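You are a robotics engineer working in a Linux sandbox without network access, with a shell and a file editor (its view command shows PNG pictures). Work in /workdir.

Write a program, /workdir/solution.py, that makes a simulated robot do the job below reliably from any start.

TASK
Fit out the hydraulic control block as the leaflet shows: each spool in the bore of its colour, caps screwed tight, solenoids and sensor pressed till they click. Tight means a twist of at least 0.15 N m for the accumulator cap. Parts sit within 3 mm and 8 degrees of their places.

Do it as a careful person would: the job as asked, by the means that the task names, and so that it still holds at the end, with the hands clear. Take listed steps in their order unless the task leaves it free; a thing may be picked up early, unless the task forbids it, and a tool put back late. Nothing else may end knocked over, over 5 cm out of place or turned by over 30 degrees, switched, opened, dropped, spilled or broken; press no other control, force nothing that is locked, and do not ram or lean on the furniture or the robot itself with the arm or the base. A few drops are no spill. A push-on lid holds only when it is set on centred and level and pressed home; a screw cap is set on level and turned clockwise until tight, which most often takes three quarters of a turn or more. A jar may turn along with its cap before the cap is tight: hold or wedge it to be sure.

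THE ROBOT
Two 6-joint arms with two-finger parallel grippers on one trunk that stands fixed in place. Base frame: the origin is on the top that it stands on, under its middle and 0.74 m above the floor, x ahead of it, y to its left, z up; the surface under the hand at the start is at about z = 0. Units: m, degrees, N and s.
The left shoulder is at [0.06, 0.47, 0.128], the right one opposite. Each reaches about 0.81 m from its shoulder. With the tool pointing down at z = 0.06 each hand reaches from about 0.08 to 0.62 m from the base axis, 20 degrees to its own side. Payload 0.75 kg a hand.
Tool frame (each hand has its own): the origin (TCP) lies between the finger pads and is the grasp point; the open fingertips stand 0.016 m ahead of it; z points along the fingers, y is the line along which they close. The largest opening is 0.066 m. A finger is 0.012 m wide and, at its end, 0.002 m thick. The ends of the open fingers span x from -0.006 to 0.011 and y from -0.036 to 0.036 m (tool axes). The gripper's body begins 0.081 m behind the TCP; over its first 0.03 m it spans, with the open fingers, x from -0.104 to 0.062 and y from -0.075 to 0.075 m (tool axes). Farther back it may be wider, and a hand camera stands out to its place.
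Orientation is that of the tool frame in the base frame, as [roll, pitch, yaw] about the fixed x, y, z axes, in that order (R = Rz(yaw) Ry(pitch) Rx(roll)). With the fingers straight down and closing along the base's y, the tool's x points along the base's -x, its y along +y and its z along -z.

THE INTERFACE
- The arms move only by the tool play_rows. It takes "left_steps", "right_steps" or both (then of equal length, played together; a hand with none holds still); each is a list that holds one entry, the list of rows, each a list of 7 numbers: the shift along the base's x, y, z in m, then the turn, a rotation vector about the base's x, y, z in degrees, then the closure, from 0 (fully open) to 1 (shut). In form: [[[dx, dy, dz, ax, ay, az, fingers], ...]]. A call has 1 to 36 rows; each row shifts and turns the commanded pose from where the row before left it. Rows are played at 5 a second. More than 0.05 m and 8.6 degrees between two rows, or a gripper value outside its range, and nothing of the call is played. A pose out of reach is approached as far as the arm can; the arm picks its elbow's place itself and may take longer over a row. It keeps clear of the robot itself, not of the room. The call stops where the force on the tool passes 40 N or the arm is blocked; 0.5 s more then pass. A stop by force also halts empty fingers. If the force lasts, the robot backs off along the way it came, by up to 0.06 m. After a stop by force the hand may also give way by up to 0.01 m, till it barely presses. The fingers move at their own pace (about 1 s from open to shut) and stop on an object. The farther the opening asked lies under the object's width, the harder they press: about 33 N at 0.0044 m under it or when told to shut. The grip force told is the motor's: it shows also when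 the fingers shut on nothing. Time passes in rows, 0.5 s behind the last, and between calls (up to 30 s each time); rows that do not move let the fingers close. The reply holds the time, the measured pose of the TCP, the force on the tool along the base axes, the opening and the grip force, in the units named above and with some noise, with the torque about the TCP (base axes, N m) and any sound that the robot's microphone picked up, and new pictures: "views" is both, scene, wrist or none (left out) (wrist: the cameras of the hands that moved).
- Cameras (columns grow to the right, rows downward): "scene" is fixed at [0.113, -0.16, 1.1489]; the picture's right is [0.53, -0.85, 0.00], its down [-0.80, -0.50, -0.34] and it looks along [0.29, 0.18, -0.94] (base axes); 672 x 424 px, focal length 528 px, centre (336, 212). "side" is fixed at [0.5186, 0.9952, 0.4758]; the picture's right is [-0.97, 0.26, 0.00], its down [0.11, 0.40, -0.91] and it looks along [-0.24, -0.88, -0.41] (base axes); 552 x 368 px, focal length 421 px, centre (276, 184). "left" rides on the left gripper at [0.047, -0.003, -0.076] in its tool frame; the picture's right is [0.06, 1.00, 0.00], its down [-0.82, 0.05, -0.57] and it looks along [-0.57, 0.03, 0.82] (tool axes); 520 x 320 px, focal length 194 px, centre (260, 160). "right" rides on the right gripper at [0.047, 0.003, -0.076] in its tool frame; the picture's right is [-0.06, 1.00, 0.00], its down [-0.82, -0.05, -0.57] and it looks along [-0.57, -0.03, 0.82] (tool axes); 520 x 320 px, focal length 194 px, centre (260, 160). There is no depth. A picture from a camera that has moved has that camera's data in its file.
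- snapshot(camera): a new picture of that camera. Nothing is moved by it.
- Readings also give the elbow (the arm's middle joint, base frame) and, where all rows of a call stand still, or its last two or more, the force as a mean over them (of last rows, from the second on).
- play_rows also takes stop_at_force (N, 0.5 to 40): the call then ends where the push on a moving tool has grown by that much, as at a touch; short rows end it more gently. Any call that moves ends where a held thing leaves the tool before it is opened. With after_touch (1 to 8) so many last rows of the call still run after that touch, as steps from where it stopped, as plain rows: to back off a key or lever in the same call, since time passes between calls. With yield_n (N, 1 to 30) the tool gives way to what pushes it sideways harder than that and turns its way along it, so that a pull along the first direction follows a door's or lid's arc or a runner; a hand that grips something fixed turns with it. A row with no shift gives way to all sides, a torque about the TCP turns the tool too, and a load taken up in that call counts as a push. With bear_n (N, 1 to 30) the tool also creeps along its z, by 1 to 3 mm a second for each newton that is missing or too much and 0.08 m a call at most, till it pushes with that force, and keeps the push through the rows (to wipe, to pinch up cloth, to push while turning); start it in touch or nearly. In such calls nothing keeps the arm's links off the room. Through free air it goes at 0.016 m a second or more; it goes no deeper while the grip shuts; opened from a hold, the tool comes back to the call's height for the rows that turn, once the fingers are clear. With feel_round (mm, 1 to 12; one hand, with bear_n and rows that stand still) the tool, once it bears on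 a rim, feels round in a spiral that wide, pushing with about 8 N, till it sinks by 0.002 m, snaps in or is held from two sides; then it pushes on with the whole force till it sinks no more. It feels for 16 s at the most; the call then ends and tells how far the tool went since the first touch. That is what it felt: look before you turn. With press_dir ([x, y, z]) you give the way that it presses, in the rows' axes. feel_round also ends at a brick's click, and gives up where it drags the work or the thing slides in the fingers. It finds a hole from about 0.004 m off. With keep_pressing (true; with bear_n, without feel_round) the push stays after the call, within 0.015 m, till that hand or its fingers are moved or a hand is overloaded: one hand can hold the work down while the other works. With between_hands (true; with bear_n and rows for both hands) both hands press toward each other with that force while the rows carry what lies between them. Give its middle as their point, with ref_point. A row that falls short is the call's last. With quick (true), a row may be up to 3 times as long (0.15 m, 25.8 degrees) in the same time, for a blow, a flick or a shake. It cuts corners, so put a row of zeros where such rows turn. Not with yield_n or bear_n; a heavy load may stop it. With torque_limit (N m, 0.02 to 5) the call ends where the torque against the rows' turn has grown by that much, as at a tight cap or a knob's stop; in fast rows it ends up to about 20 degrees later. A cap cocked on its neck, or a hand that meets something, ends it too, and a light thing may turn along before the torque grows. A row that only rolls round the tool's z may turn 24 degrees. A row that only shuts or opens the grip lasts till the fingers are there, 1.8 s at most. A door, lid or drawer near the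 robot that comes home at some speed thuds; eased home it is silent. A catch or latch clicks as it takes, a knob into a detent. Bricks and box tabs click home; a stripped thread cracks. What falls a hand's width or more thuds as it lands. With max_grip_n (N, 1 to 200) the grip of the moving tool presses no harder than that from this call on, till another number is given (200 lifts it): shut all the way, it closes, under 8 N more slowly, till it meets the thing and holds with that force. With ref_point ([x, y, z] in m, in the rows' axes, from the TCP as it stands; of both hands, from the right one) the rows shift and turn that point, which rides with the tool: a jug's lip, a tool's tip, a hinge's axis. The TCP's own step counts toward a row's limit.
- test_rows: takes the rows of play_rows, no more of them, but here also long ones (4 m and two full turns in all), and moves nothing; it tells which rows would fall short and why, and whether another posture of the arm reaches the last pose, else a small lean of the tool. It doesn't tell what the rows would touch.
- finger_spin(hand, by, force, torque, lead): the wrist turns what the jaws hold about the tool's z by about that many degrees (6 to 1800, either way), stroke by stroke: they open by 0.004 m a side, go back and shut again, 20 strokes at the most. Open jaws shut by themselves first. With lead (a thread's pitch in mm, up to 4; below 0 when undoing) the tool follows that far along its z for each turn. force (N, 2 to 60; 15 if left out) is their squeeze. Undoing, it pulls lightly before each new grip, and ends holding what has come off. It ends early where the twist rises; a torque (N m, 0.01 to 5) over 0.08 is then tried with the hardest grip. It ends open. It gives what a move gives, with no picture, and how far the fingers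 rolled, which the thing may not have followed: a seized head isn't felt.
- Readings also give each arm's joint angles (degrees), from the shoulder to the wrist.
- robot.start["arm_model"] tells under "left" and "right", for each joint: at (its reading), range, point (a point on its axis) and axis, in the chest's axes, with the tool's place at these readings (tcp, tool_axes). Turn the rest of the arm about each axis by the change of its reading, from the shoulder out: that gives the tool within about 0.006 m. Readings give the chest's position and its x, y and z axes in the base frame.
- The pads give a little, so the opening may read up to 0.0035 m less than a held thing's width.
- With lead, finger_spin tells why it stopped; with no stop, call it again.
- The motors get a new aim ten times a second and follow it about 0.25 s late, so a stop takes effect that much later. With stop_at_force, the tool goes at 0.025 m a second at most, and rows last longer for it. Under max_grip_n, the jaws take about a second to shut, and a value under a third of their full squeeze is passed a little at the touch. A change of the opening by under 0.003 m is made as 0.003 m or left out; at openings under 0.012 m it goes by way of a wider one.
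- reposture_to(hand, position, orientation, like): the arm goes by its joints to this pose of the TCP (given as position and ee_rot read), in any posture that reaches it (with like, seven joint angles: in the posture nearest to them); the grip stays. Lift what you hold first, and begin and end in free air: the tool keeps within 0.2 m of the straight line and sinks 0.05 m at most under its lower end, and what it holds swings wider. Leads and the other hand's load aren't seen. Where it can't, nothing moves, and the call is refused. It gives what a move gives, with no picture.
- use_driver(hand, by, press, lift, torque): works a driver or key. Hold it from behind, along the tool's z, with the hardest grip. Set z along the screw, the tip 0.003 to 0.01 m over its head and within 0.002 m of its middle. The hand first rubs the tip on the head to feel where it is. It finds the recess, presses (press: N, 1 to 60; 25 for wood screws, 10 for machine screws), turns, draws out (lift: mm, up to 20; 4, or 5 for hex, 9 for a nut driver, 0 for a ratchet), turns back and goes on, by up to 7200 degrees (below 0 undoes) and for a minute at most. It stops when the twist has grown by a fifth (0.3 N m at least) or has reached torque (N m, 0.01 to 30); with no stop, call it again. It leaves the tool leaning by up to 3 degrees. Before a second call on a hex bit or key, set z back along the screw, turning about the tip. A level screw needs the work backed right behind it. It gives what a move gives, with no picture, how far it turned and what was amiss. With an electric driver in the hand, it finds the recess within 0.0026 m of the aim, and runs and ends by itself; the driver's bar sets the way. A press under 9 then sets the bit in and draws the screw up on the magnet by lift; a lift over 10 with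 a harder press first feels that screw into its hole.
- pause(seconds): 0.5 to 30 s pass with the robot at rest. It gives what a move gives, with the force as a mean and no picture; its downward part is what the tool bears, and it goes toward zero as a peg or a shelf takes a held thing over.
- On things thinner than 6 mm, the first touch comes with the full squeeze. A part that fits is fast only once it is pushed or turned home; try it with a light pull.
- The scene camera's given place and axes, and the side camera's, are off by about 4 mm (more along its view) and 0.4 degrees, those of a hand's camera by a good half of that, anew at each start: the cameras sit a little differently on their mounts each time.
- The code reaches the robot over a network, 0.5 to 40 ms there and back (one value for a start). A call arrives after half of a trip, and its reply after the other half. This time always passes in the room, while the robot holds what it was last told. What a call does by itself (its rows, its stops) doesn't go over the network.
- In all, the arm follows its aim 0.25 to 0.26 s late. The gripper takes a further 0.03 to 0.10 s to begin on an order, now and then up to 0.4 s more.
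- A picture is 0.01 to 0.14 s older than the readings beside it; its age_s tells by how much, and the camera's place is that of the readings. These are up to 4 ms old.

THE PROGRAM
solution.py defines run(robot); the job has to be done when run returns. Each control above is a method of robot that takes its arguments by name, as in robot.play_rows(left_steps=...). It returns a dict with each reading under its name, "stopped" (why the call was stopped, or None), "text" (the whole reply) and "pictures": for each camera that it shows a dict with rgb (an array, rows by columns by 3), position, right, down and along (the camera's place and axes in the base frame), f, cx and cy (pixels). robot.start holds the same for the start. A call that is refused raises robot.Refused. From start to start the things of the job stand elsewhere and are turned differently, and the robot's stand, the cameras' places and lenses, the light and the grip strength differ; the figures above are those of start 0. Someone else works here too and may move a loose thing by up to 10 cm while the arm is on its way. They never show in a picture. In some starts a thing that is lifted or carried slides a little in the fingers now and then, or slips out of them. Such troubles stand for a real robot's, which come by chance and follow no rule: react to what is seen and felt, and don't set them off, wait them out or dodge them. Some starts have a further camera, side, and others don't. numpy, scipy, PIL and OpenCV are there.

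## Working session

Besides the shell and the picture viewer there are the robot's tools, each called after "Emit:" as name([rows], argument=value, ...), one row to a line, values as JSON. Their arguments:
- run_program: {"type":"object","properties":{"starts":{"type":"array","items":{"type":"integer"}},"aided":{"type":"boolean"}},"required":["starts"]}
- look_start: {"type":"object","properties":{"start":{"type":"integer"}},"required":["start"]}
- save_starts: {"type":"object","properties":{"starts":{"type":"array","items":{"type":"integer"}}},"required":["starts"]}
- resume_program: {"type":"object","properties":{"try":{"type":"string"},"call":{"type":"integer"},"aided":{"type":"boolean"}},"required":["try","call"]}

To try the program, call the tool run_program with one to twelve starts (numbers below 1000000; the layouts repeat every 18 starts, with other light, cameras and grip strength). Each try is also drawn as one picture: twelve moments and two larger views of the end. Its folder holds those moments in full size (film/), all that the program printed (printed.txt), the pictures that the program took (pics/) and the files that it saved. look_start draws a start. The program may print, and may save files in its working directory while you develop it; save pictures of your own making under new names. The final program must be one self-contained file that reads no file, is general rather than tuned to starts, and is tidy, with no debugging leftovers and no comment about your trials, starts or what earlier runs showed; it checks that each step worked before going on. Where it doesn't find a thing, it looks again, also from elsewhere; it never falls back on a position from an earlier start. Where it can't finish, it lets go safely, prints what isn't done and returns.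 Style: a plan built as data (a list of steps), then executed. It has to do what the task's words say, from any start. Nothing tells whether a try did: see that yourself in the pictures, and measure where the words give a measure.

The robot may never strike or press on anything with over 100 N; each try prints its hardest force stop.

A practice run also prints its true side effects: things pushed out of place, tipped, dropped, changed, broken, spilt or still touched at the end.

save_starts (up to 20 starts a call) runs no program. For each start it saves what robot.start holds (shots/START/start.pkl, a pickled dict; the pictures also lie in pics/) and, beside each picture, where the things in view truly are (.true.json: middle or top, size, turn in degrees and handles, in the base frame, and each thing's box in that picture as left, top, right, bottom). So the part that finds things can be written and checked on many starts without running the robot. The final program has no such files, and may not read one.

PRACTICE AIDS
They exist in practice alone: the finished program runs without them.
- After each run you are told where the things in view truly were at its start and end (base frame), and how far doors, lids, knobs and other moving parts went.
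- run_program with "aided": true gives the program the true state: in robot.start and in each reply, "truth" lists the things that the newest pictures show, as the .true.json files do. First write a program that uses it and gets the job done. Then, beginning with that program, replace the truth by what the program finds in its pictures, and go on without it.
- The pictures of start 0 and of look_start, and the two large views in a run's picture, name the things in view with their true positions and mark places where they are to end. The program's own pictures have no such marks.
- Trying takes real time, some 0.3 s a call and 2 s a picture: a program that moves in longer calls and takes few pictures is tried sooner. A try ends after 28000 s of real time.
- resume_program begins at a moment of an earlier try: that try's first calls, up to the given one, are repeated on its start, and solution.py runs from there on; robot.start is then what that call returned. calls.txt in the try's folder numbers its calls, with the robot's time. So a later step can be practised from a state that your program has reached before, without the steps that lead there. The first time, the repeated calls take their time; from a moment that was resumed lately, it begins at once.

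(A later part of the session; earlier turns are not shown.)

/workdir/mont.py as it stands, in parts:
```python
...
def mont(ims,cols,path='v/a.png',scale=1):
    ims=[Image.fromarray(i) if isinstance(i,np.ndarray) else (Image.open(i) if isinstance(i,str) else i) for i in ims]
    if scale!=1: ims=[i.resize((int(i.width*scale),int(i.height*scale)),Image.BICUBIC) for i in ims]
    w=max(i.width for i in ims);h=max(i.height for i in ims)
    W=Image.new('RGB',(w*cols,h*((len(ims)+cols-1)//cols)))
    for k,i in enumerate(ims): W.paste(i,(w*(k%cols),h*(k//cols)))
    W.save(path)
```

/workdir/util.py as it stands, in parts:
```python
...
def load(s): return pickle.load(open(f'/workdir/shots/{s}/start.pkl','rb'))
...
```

View /workdir/v/a.png

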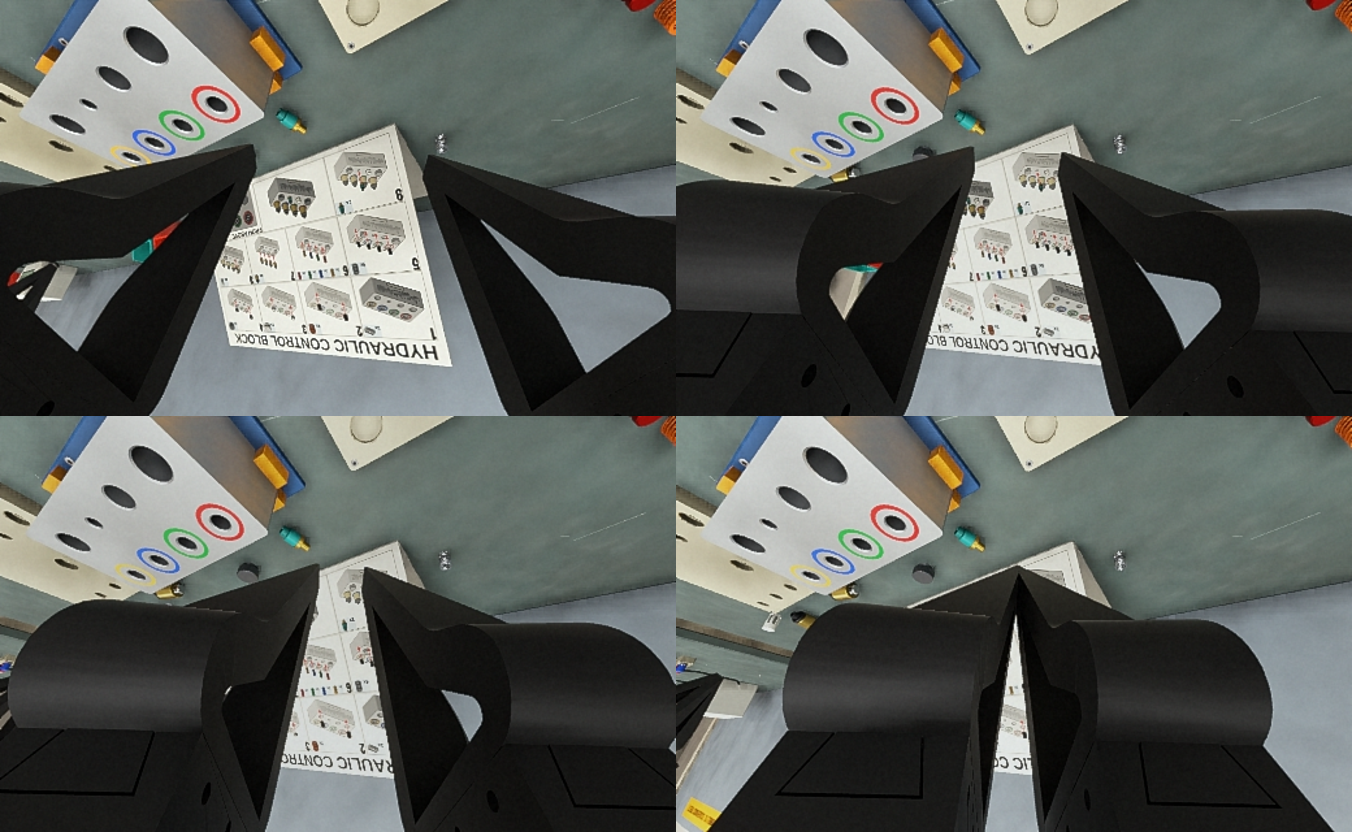

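```bash
cd /workdir && ls && wc -l src/*.py && cat src/a_geom.py
```

```text
base0.py
cams003.pkl
exp_base.py
fit1.py
fit2.py
fit3.py
kin.py
mont.py
pics
rect.py
runs
sfm.py
shots
solution.py
src
start0
t_block.py
t_cal.py
t_fr.py
util.py
v
  142 src/a_geom.py
  117 src/b_block.py
  109 src/c_calib.py
  368 total
"""Fits out the hydraulic control block in the order of its leaflet."""
import time
from dataclasses import dataclass, field

import cv2
import numpy as np
from scipy import ndimage
from scipy.optimize import least_squares, minimize
from scipy.spatial.transform import Rotation

MM = 1e-3
DEG = np.pi / 180
UP = np.array([0.0, 0.0, 1.0])
HANDS = ("left", "right")


# ---------------------------------------------------------------- geometry

def rot_y(angle):
    c, s = np.cos(angle), np.sin(angle)
    return np.array([[c, 0, s], [0, 1, 0], [-s, 0, c]])


def rot_z(angle):
    c, s = np.cos(angle), np.sin(angle)
    return np.array([[c, -s, 0], [s, c, 0], [0, 0, 1]])


def from_rotvec(vector):
    return cv2.Rodrigues(np.asarray(vector, float))[0]


def to_rotvec(matrix):
    return Rotation.from_matrix(matrix).as_rotvec()


def unit(vector):
    return np.asarray(vector, float) / np.linalg.norm(vector)


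def wrap(angle):
    return (angle + np.pi) % (2 * np.pi) - np.pi


def heading(angle):
    return np.array([np.cos(angle), np.sin(angle), 0.0])


def tool_axes(azimuth, tilt=0.0):
    """Fingers down, the hand camera facing `azimuth`, the fingertips swung that way by `tilt`."""
    return rot_z(azimuth) @ rot_y(-tilt) @ np.diag([-1.0, 1.0, -1.0])


class Kinematics:
    """A six-joint arm with a spherical wrist, measured from the robot's own arm model."""

    def __init__(self, model, chest):
        used = [0, 1, 3, 4, 5, 6]
        points, axes = np.array(model["point"])[used], np.array(model["axis"])[used]
        self.limits = np.radians(np.array(model["range"])[used])
        self.shoulder = points[1] + np.round(chest, 3)
        side = np.sign(axes[0, 2])
        self.signs = np.array([side, 1, 1, side, 1, side])
        self.upper = np.linalg.norm(points[2] - points[1])
        self.fore = np.linalg.norm(points[4] - points[2])
        self.tool = np.linalg.norm(np.array(model["tcp"]) - points[4])
        self.crank = np.arccos((points[2] - points[1])[2] / self.upper)
        lean = np.sign((points[2] - points[1]) @ heading(np.radians(model["at"][0]) * side))
        self.crank = lean * self.crank - np.radians(model["at"][1])

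    def chain(self, q):
        """Elbow, wrist and TCP positions and the tool's axes."""
        q = q * self.signs
        waist = rot_z(q[0])
        elbow = self.shoulder + (waist @ rot_y(q[1] + self.crank))[:, 2] * self.upper
        forearm = waist @ rot_y(q[1] + q[2])
        wrist = elbow + forearm[:, 2] * self.fore
        axes = forearm @ rot_z(q[3]) @ rot_y(q[4]) @ rot_z(q[5])
        return elbow, wrist, wrist + axes[:, 2] * self.tool, axes

    def forward(self, q):
        return self.chain(q)[2:]

    def inverse(self, position, axes):
        """The elbow-up joint angles for a pose, or None if it is too far."""
        w = position - self.tool * axes[:, 2] - self.shoulder
        radius, a, b = np.hypot(w[0], w[1]), self.upper, self.fore
        cosine = (w @ w - a * a - b * b) / (2 * a * b)
        if abs(cosine) > 1:
            return None
        bend = np.arccos(cosine)
        q0 = np.arctan2(w[1], w[0])
        q1 = np.arctan2(radius, w[2]) - np.arctan2(b * np.sin(bend), a + b * cosine) - self.crank
        q2 = bend + self.crank
        m = (rot_z(q0) @ rot_y(q1 + q2)).T @ axes
        wrist = np.arctan2(m[1, 2], m[0, 2]), np.arccos(np.clip(m[2, 2], -1, 1)), np.arctan2(m[2, 1], -m[2, 0])
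        return np.array([q0, q1, q2, *wrist]) * self.signs


@dataclass
class View:
    """A picture with its camera's place; the columns of `axes` are right, down and along."""
    rgb: np.ndarray
    position: np.ndarray
    axes: np.ndarray
    f: float
    centre: np.ndarray
    hand: str = None
    joints: np.ndarray = None
    free: np.ndarray = None

    @classmethod
    def of(cls, picture):
        axes = Rotation.from_matrix(np.array([picture[k] for k in ("right", "down", "along")]).T).as_matrix()
        return cls(np.asarray(picture["rgb"]), np.array(picture["position"], float), axes, picture["f"],
                   np.array([picture["cx"], picture["cy"]]) - 0.5)

    def project(self, points):
        local = (np.asarray(points) - self.position) @ self.axes
        depth = local[..., 2:]
        return np.where(depth > 0.01, self.f * local[..., :2] / np.maximum(depth, 0.01) + self.centre, -1e4)

    def rays(self, pixels):
        flat = (np.asarray(pixels, float) - self.centre) / self.f
        return np.concatenate([flat, np.ones_like(flat[..., :1])], -1) @ self.axes.T

    def on_plane(self, pixels, height):
        rays = self.rays(pixels)
        return self.position + rays * ((height - self.position[2]) / np.minimum(rays[..., 2:], -1e-6))

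    def sees(self, pixels):
        """Which pixels lie in the picture and are not hidden by the fingers."""
        free = np.ones(self.rgb.shape[:2], np.uint8) if self.free is None else self.free.astype(np.uint8)
        return sample(free, pixels, cv2.INTER_NEAREST, cv2.BORDER_CONSTANT) > 0


def sample(image, pixels, how=cv2.INTER_LINEAR, border=cv2.BORDER_REPLICATE):
    """The image's values at an array of (column, row) positions."""
    grid = np.asarray(pixels, np.float32)
    flat = grid.reshape(-1, grid.shape[-2], 2) if grid.ndim > 2 else grid.reshape(1, -1, 2)
    return cv2.remap(image, flat, None, how, borderMode=border).reshape(grid.shape[:-1] + image.shape[2:])
```

```bash
cd /workdir && cat src/b_block.py src/c_calib.py && cat exp_base.py t_cal.py util.py mont.py
```

```text
# ---------------------------------------------------------------- the block

BLOCK_TOP = 76 * MM
BLOCK_HALF = np.array([55, 105]) * MM
RING_RADIUS = 17 * MM
COLOURS = ("red", "green", "blue", "gold")
BORES = {name: np.array([x * MM, y * MM, BLOCK_TOP]) for name, x, y in (
    ("red", 27.5, 75), ("green", 27.5, 25), ("blue", 27.5, -25), ("gold", 27.5, -75),
    ("left accumulator", -27.5, 75), ("strainer", -27.5, 25), ("sensor", -27.5, -25),
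    ("right accumulator", -27.5, -75))}


def on_block(block, local):
    """Base coordinates of points given in the frame of a block that stands at (x, y, yaw)."""
    return np.asarray(local) @ rot_z(block[2]).T + [block[0], block[1], 0]


def ring_tints(rgb):
    """How strongly each pixel shows the red, green, blue and gold of the rings."""
    r, g, b = np.moveaxis(rgb.astype(np.float32), -1, 0)
    tints = [r - np.maximum(g, b) - 0.7 * np.abs(g - b), g - np.maximum(r, b), b - np.maximum(r, g),
             np.minimum(r, g) - b - 0.7 * np.abs(r - g)]
    return [np.clip((t - 12) / 25, 0, 1) for t in tints]


def ring_scores(view, xs, ys):
    """For each colour, how well a ring centred on each grid point fits the picture."""
    step = xs[1] - xs[0]
    grid = np.stack([*np.meshgrid(xs, ys, indexing="ij"), np.full((len(xs), len(ys)), BLOCK_TOP)], -1)
    pixels = view.project(grid)
    seen = view.sees(pixels)
    span = np.arange(-26 * MM, 26.1 * MM, step)
    radius = np.hypot(*np.meshgrid(span, span))
    band = (np.abs(radius - RING_RADIUS) < 2.6 * MM).astype(np.float32)
    rest = ((radius < 12 * MM) | ((radius > 22 * MM) & (radius < 26 * MM))).astype(np.float32)
    kernel = band / band.sum() - 1.5 * rest / rest.sum()
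    return [cv2.filter2D(sample(t, pixels) * seen, -1, kernel) for t in ring_tints(view.rgb)]


def find_block(view):
    """The block's (x, y, yaw) from its row of coloured rings, or None if they don't show."""
    step = 2 * MM
    xs, ys = np.arange(0.1, 0.7, step), np.arange(-0.4, 0.4, step)
    scores = [np.clip(cv2.dilate(s, np.ones((3, 3))), 0, 0.4) for s in ring_scores(view, xs, ys)]
    best = (0, None)
    for yaw in np.arange(-180, 180, 2) * DEG:
        shifts = [on_block((0, 0, yaw), BORES[c])[:2] / step for c in COLOURS]
        stack = np.array([cv2.warpAffine(s, np.float32([[1, 0, -dy], [0, 1, -dx]]), s.shape[::-1])
                          for s, (dx, dy) in zip(scores, shifts)])
        total = np.sqrt(stack).sum(0)
        i, j = np.unravel_index(total.argmax(), total.shape)
        if total[i, j] > best[0] and (stack[:, i, j] > 0.08).sum() >= 3:
            best = (total[i, j], np.array([xs[i], ys[j], yaw]))
    return best[1]


def ring_centres(view, block):
    """(block point, pixel) for the middle of each ring that shows near where it is expected."""
    step = 1.5 * MM
    xs, ys = (np.arange(-0.15, 0.15, step) + c for c in block[:2])
    found = []
    for colour, score in zip(COLOURS, ring_scores(view, xs, ys)):
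        x, y, _ = on_block(block, BORES[colour])
        score = score * (np.hypot(*np.meshgrid(xs - x, ys - y, indexing="ij")) < 0.05)
        i, j = np.unravel_index(score.argmax(), score.shape)
        if score[i, j] > 0.22:
            found.append((BORES[colour], view.project([xs[i], ys[j], BLOCK_TOP])))
    return found


def block_edges(view, block, reach):
    """Points of the rings and of the top's outline with the pixels where they show.

    Each is looked for across its line, up to `reach` from where it is expected.
    Returns block points, pixels, the lines' normals in the picture and weights."""
    angles = np.arange(0, 360, 9) * DEG
    radial = np.stack([np.cos(angles), np.sin(angles), 0 * angles], -1)
    points = [BORES[c] + RING_RADIUS * radial for c in COLOURS]
    normals = [radial] * 4
    for axis in (0, 1):
        along = np.arange(-BLOCK_HALF[1 - axis] + 0.01, BLOCK_HALF[1 - axis] - 0.009, 0.005)
        for sign in (-1, 1):
            side = np.full((len(along), 3), BLOCK_TOP)
            side[:, axis], side[:, 1 - axis] = sign * BLOCK_HALF[axis], along
            points.append(side)
            normals.append(np.tile(sign * np.eye(3)[axis], (len(along), 1)))
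    points, normals = np.vstack(points), np.vstack(normals)
    step, half = 0.2 * MM, 16
    offsets = np.arange(-round(reach / step) - half, round(reach / step) + half + 1) * step
    pixels = view.project(on_block(block, points[:, None] + offsets[:, None] * normals[:, None]))
    seen = view.sees(pixels).all(1)
    rgb = sample(view.rgb.astype(np.float32), pixels)
    tints = ring_tints(rgb)
    span = np.arange(-half, half + 1) * step
    ridge = np.exp(-0.5 * (span / (1.5 * MM)) ** 2) * (1 - (span / (1.5 * MM)) ** 2)
    ridge -= ridge.mean()
    edge = -span * np.exp(-0.5 * (span / (0.7 * MM)) ** 2)
    kept = []
    for i in np.flatnonzero(seen):
        ring = i // len(angles)
        kernel = -ridge if ring < 4 else edge
        response = np.correlate(rgb[i].min(1), kernel / np.abs(kernel).sum() * 2)
        k = response.argmax()
        if not 0 < k < len(response) - 1 or response[k] < 20:
            continue
        if ring < 4 and tints[ring][i, k + half] < 0.3:
            continue
        a, b, c = response[k - 1:k + 2]
        offset = offsets[k + half] + step * 0.5 * (a - c) / (a - 2 * b + c)
        spot = points[i] + offset * normals[i]
        here, beside = view.project(on_block(block, [spot, spot + MM * np.cross(UP, normals[i])]))
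        tangent = unit(beside - here)
        kept.append([*points[i], *here, tangent[1], -tangent[0], 1.0 if ring < 4 else 0.4])
    kept = np.array(kept).reshape(-1, 8)
    return kept[:, :3], kept[:, 3:5], kept[:, 5:7], kept[:, 7]


# ---------------------------------------------------------------- calibration

class Calibration:
    """Where an arm and its camera truly are: joint offsets, the camera's mount and the shoulder's height."""
    SPREAD = np.array([2.5 * DEG] * 6 + [2.5 * MM] * 3 + [0.25 * DEG] * 3 + [0.5 * MM])

    def __init__(self, kinematics, tool_pose, view):
        position, axes = tool_pose
        self.kinematics = kinematics
        self.mount = axes.T @ (view.position - position), axes.T @ view.axes
        self.errors = np.zeros(13)
        self.expected, self.spread = np.zeros(13), self.SPREAD.copy()

    def tool(self, joints):
        position, axes = self.kinematics.forward(joints + self.errors[:6])
        return position + UP * self.errors[12], axes

    def joints(self, position, axes):
        """The joint readings that put the tool at a true pose, or None."""
        q = self.kinematics.inverse(position - UP * self.errors[12], axes)
        return None if q is None else q - self.errors[:6]

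    def camera(self, position, axes):
        return (position + axes @ (self.mount[0] + self.errors[6:9]),
                axes @ self.mount[1] @ from_rotvec(self.errors[9:12]))

    def locate(self, view):
        view.position, view.axes = self.camera(*self.tool(view.joints))
        return view


@dataclass
class Fix:
    """A camera's pose in the block's frame as one picture shows it; `root` weighs a miss of that pose."""
    view: View
    position: np.ndarray
    axes: np.ndarray
    root: np.ndarray
    points: int


def resect(view, block, points, pixels, normals, weights, noise):
    """Fits the camera's pose to block points that show at the given pixels, across the given normals."""
    back = rot_z(-block[2])
    position, axes = back @ (view.position - [block[0], block[1], 0]), back @ view.axes
    loose = np.diag([1 / 0.05 ** 2] * 3 + [1 / 0.2 ** 2] * 3)
    for width in (30, 10, 4, 2, 2, 2):
        arms = points - position
        local = arms @ axes
        flat = local[:, :2] / local[:, 2:]
        miss = ((view.f * flat + view.centre - pixels) * normals).sum(1)
        slope = np.c_[normals, -(normals * flat).sum(1)] * view.f / local[:, 2:] @ axes.T
        jacobian = np.c_[-slope, np.cross(slope, arms)]
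        trust = (weights / noise) ** 2 / (1 + (miss / noise / width) ** 2)
        information = jacobian.T * trust @ jacobian + loose
        step = -np.linalg.solve(information, jacobian.T @ (trust * miss))
        position, axes = position + step[:3], from_rotvec(step[3:]) @ axes
    reading = np.diag([(0.2 * MM) ** 2] * 3 + [(0.05 * DEG) ** 2] * 3)
    root = np.linalg.cholesky(np.linalg.inv(np.linalg.inv(information) + reading)).T
    return Fix(view, position, axes, root, int((np.abs(miss) < 2 * noise).sum()))


def rough_fix(view, block):
    found = ring_centres(view, block)
    if len(found) < 3:
        return None
    points, pixels = (np.repeat(column, 2, axis=0) for column in zip(*found))
    return resect(view, block, points, pixels, np.tile(np.eye(2), (len(found), 1)), 1.0, 1.5)


def fine_fix(view, block, reach=2.5 * MM):
    edges = block_edges(view, block, reach)
    return resect(view, block, *edges, 0.3) if len(edges[0]) >= 30 else None


def adjust(calibrations, block, fixes):
    """Fits both arms' errors and the block's pose to the fixes. Returns that pose and each fix's miss."""
    prior = np.r_[calibrations["left"].expected, calibrations["right"].expected, block]
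    spread = np.r_[calibrations["left"].spread, calibrations["right"].spread, 0.02, 0.02, 5 * DEG]

    def misses(x):
        x = prior + x * spread
        for i, hand in enumerate(HANDS):
            calibrations[hand].errors = x[13 * i:13 * i + 13]
        back, rows = rot_z(-x[28]), []
        for fix in fixes:
            view = calibrations[fix.view.hand].locate(fix.view)
            turn = cv2.Rodrigues(back @ view.axes @ fix.axes.T)[0].ravel()
            rows.append(fix.root @ np.r_[back @ (view.position - [x[26], x[27], 0]) - fix.position, turn])
        return np.array(rows)

    x = (np.r_[calibrations["left"].errors, calibrations["right"].errors, block] - prior) / spread
    for width in (1000, 10, 4):
        trust = 1 / np.sqrt(1 + (misses(x) ** 2).sum(1, keepdims=True) / width ** 2)
        x = least_squares(lambda y: np.r_[(misses(y) * trust).ravel(), y], x, max_nfev=4).x
    return prior[26:] + x[26:] * spread[26:], np.linalg.norm(misses(x), axis=1)


def calibrate(calibrations, block, views):
    """Calibrates the arms on pictures of the block. Returns its pose, the fixes and their misses."""
    for measure in (rough_fix, rough_fix, lambda v, b: fine_fix(v, b, 4 * MM), fine_fix):
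        fixes = [measure(calibrations[view.hand].locate(view), block) for view in views]
        fixes = [fix for fix in fixes if fix is not None]
        if not fixes:
            return block, [], np.zeros(0)
        block, misses = adjust(calibrations, block, fixes)
    return block, fixes, misses

import pickle
def readpose(r,h): return np.array(r[h+'_position']),Rotation.from_euler('xyz',r[h+'_ee_rot'],degrees=True).as_matrix()
class A:
    def __init__(s,robot):
        s.robot=robot; s.r=robot.start; s.log=[('start',robot.start)]
        s.k={h:Kinematics(s.r['arm_model'][h],s.r['chest position']) for h in HANDS}
        s.cmd={h:readpose(s.r,h) for h in HANDS}; s.g={'left':0,'right':0}
    def rep(s,h,p,R):
        s.r=s.robot.reposture_to(hand=h,position=list(map(float,p)),orientation=Rotation.from_matrix(R).as_euler('xyz',degrees=True).tolist())
        s.cmd[h]=(np.array(p),R);s.log.append(('rep',dict(s.r,cmd=dict(s.cmd),hand=h)))
    def go(s,T,g=None,views=None,tag='',n=None,hold=0,**kw):
        if n is None: n=max(max(1,int(np.ceil(max(np.linalg.norm(p-s.cmd[h][0])/0.04,np.linalg.norm(to_rotvec(R@s.cmd[h][1].T))/DEG/8)))) for h,(p,R) in T.items())
        for h,(p,R) in T.items():
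            if g is not None: s.g[h]=g
            w=to_rotvec(R@s.cmd[h][1].T)/DEG; d=p-s.cmd[h][0]
            kw[h+'_steps']=[[list(map(float,[*d/n,*w/n,s.g[h]]))]*n+[[0,0,0,0,0,0,s.g[h]]]*hold]
            s.cmd[h]=(np.array(p),R)
        if views: kw['views']=views
        s.r=s.robot.play_rows(**kw)
        s.log.append((tag,dict(s.r,cmd=dict(s.cmd),hand=h)))
        return s.r
    def save(s): pickle.dump(s.log,open('log.pkl','wb'))
exec(open('src/a_geom.py').read()+open('src/b_block.py').read()+open('src/c_calib.py').read()+open('exp_base.py').read())
np.set_printoptions(precision=2,suppress=True,linewidth=220)
def getcal(path,verbose=True):
  L=pickle.load(open(path,'rb'));s0=L[0][1]
  K={h:Kinematics(s0['arm_model'][h],s0['chest position']) for h in HANDS}
  C={h:Calibration(K[h],readpose(s0,h),View.of(s0['pictures'][h])) for h in HANDS}
  bs=[b for b in (find_block(View.of(p)) for p in s0['pictures'].values()) if b is not None and abs(b[2])<0.3]
  V=[]
  for t,r in L:
    if t=='cal':
        h=r['hand'];v=View.of(r['pictures'][h]);v.hand=h;v.joints=K[h].inverse(*readpose(r,h));V.append(v)
  for h in HANDS:
    st=np.array([v.rgb.max(2) for v in V if v.hand==h]);m=cv2.dilate((np.percentile(st,80,axis=0)<75).astype('u1'),np.ones((5,5)))==0
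    for v in V:
        if v.hand==h: v.free=m
  t=time.time();b,fx,ms=calibrate(C,np.median(bs,0),V)
  if verbose:
    print(path,b*[1e3,1e3,57.3],'%.1fs'%(time.time()-t),len(fx),np.percentile(ms,[10,50,90,100]))
    for h in HANDS: print('  ',C[h].errors/np.array([DEG]*6+[MM]*3+[DEG]*3+[MM]),(C[h].mount[0]+C[h].errors[6:9])*1e3)
  return L,K,C,b,V
if __name__=='__main__':
  for p in ['003_start0']+['004_start%d'%s for s in (0,5,7,10,13,16)]:
    pickle.dump(getcal(f'runs/{p}/log.pkl')[2:4],open(f'runs/{p}/cal.pkl','wb'))
import numpy as np, json, pickle
from PIL import Image
def load(s): return pickle.load(open(f'/workdir/shots/{s}/start.pkl','rb'))
def ray(p,u,v):
    d=np.array(p['along'])+np.array(p['right'])*(u-p['cx'])/p['f']+np.array(p['down'])*(v-p['cy'])/p['f']
    return np.array(p['position']),d/np.linalg.norm(d)
def onz(p,u,v,z):
    o,d=ray(p,u,v); return o+d*(z-o[2])/d[2]
def tri(rs):
    A=np.zeros((3,3));b=np.zeros(3)
    for o,d in rs:
        M=np.eye(3)-np.outer(d,d);A+=M;b+=M@o
    return np.linalg.solve(A,b)
def proj(p,X):
    X=np.asarray(X)-np.array(p['position']);z=X@np.array(p['along'])
    return np.stack([p['cx']+p['f']*(X@np.array(p['right']))/z,p['cy']+p['f']*(X@np.array(p['down']))/z],-1)
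from PIL import Image
import numpy as np
def mont(ims,cols,path='v/a.png',scale=1):
    ims=[Image.fromarray(i) if isinstance(i,np.ndarray) else (Image.open(i) if isinstance(i,str) else i) for i in ims]
    if scale!=1: ims=[i.resize((int(i.width*scale),int(i.height*scale)),Image.BICUBIC) for i in ims]
    w=max(i.width for i in ims);h=max(i.height for i in ims)
    W=Image.new('RGB',(w*cols,h*((len(ims)+cols-1)//cols)))
    for k,i in enumerate(ims): W.paste(i,(w*(k%cols),h*(k//cols)))
    W.save(path)
```

View /workdir/start0/pics/000_scene.png

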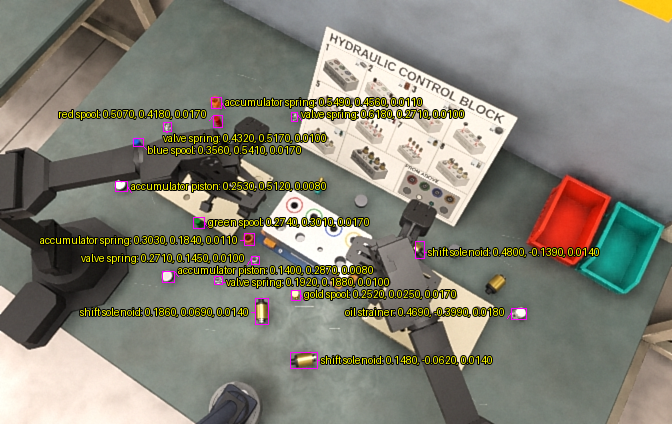

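```bash
cd /workdir && ls runs runs/004_start0 runs/004_start0/pics | head -80; cat solution.py | tail -40; python3 -c "
import pickle
from mont import mont
L=pickle.load(open('runs/004_start0/log.pkl','rb'))
print([t for t,r in L])
ims=[r['pictures'][r['hand']]['rgb'] for t,r in L if t=='cal'][::3]
mont(ims,3)
print(L[5][1].keys()); print(L[5][1]['text'])
"
```

```text
runs:
002_start0
003_start0
004_start0
004_start10
004_start13
004_start16
004_start5
004_start7
005_start7

runs/004_start0:
cal.pkl
calls.txt
film
film.png
log.pkl
pics
printed.txt
solution.py

runs/004_start0/pics:
000_left.json
000_left.png
000_right.json
000_right.png
000_scene.json
000_scene.png
000_side.json
000_side.png
074_left.json
074_left.png
074_right.json
074_right.png
076_left.json
076_left.png
076_right.json
076_right.png
077_left.json
077_left.png
077_right.json
077_right.png
078_left.json
078_left.png
078_right.json
078_right.png
080_left.json
080_left.png
080_right.json
080_right.png
081_left.json
081_left.png
081_right.json
081_right.png
084_left.json
084_left.png
085_left.json
085_left.png
087_left.json
087_left.png
088_left.json
088_left.png
089_left.json
089_left.png
091_left.json
091_left.png
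092_left.json
092_left.png
093_left.json
093_left.png
095_left.json
095_left.png
096_left.json
096_left.png
097_left.json
097_left.png
099_left.json
099_left.png
101_right.json
101_right.png
        s.cmd[h]=(np.array(p),R);s.log.append(('rep',dict(s.r,cmd=dict(s.cmd),hand=h)))
    def go(s,T,g=None,views=None,tag='',n=None,hold=0,**kw):
        if n is None: n=max(max(1,int(np.ceil(max(np.linalg.norm(p-s.cmd[h][0])/0.04,np.linalg.norm(to_rotvec(R@s.cmd[h][1].T))/DEG/8)))) for h,(p,R) in T.items())
        for h,(p,R) in T.items():
            if g is not None: s.g[h]=g
            w=to_rotvec(R@s.cmd[h][1].T)/DEG; d=p-s.cmd[h][0]
            kw[h+'_steps']=[[list(map(float,[*d/n,*w/n,s.g[h]]))]*n+[[0,0,0,0,0,0,s.g[h]]]*hold]
            s.cmd[h]=(np.array(p),R)
        if views: kw['views']=views
        s.r=s.robot.play_rows(**kw)
        s.log.append((tag,dict(s.r,cmd=dict(s.cmd),hand=h)))
        return s.r
    def save(s): pickle.dump(s.log,open('log.pkl','wb'))
def run(robot):
    a=A(robot);f=open('out.txt','w')
    park={'left':(np.array([0.36,0.42,0.2]),tool_axes(0)),'right':(np.array([0.36,-0.42,0.2]),tool_axes(0))}
    for h in HANDS: a.rep(h,*park[h])
    h='left';k=a.k[h];q0=k.inverse(*park[h])
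    def test(q,tag):
        rows=[];p0,R0=park[h]
        for t in np.linspace(0,1,11)[1:]:
            p,R=k.forward(q0+(q-q0)*t);rows.append([*map(float,p-p0),*map(float,to_rotvec(R@R0.T)/DEG),0]);p0,R0=p,R
        try: r=robot.test_rows(left_steps=[rows]);t=r['text'] if isinstance(r,dict) else r
        except robot.Refused as e: t='REF '+str(e)
        print(tag,(q/DEG).round().tolist(),t.replace('\n',' | '),file=f);return r
    for r in (0.12,0.16,0.25,0.35,0.45):
        for az in (-110,-90,-80,-74,0,60,74,80,90):
            p=k.shoulder*[1,1,0]+heading(az*DEG)*r+UP*0.03
            res=test(k.inverse(p,tool_axes(az*DEG)),f'r{r} az{az}')
    print(res,file=f)
    for r in (0.12,0.14,0.16,0.18,0.2):
        for yaw in (0,90,170):
            p=k.shoulder*[1,1,0]+heading(0.5)*r+UP*0.03
            res=test(k.inverse(p,tool_axes(0.5+yaw*DEG)),f'r{r} yaw{yaw}')
    for q2 in (28,22,16,13):
        test(np.array([30,45,q2,0,90,0])*DEG,'stretch')
    for q4 in (5,100,110,120,125):
        for q5 in (0,170):
            test(np.array([30,20,70,0,q4,q5])*DEG,'wrist')
    f.close()
['start', 'rep', 'rep', 'j', 'j', 'j', 'j', 'j', 'j', 'j', 'j', 'j', 'j', 'j', 'j', 'j', 'j', 'j', 'j', 'j', 'j', 'j', 'j', 'j', 'j', 'j', 'j', 'j', 'j', 'j', 'j', 'j', 'j', 'j', 'j', 'j', 'j', 'j', 'j', 'j', 'j', 'j', 'j', 'j', 'j', 'j', 'j', 'j', 'j', 'j', 'j', 'j', 'j', 'j', 'j', 'j', 'j', 'j', 'j', 'j', 'j', 'j', 'j', 'j', 'j', 'fing', 'fing', 'fing', 'fing', 'fing', 'fing', '', 'cal', 'cal', 'cal', 'cal', 'cal', 'cal', 'cal', 'cal', 'cal', 'cal', 'cal', 'cal', '', 'cal', 'cal', 'cal', 'cal', 'cal', 'cal', 'cal', 'cal', 'cal', 'cal', 'cal', 'cal', '']
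dict_keys(['stopped', 'text', 'time_s', 'left_position', 'left_ee_rot', 'left_ft_force', 'left_ft_torque', 'left_finger_gap', 'left_grasp_force', 'left_joint angles', 'left_elbow', 'right_position', 'right_ee_rot', 'right_ft_force', 'right_ft_torque', 'right_finger_gap', 'right_grasp_force', 'right_joint angles', 'right_elbow', "left joints allow a turn about the tool's z of", "right joints allow a turn about the tool's z of", 'chest position', 'chest axes', 'pictures', 'cmd', 'hand'])
time_s: 8.7
left_position: [0.3447, 0.4062, 0.1789]
left_ee_rot: [-179.4, -6.1, -179.9]
left_ft_force: [0.3, -0.2, 1.3]
left_ft_torque: [-0.01, 0.18, 0.05]
left_finger_gap: 0.0659
left_grasp_force: 0.1
left_joint angles: [11.4, -7.9, 0.0, 108.7, 1.8, 85.2, 11.2]
left_elbow: [0.077, 0.4672, 0.4332]
right_position: [0.3447, -0.4052, 0.1804]
right_ee_rot: [179.2, -6.1, 179.7]
right_ft_force: [-2.0, 0.1, 0.1]
right_ft_torque: [-0.02, -0.04, -0.01]
right_finger_gap: 0.0659
right_grasp_force: 0.1
right_joint angles: [11.4, -8.0, 0.0, 108.5, 2.0, 85.4, 11.5]
right_elbow: [0.0771, -0.467, 0.4332]
left joints allow a turn about the tool's z of: [180.0, -160.0]
right joints allow a turn about the tool's z of: [160.0, -180.0]
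chest position: [-0.0001, -0.0003, 0.1281]
chest axes: [[1.0, 0.0, 0.0], [0.0, 1.0, 0.0], [0.0, 0.0, 1.0]]
```

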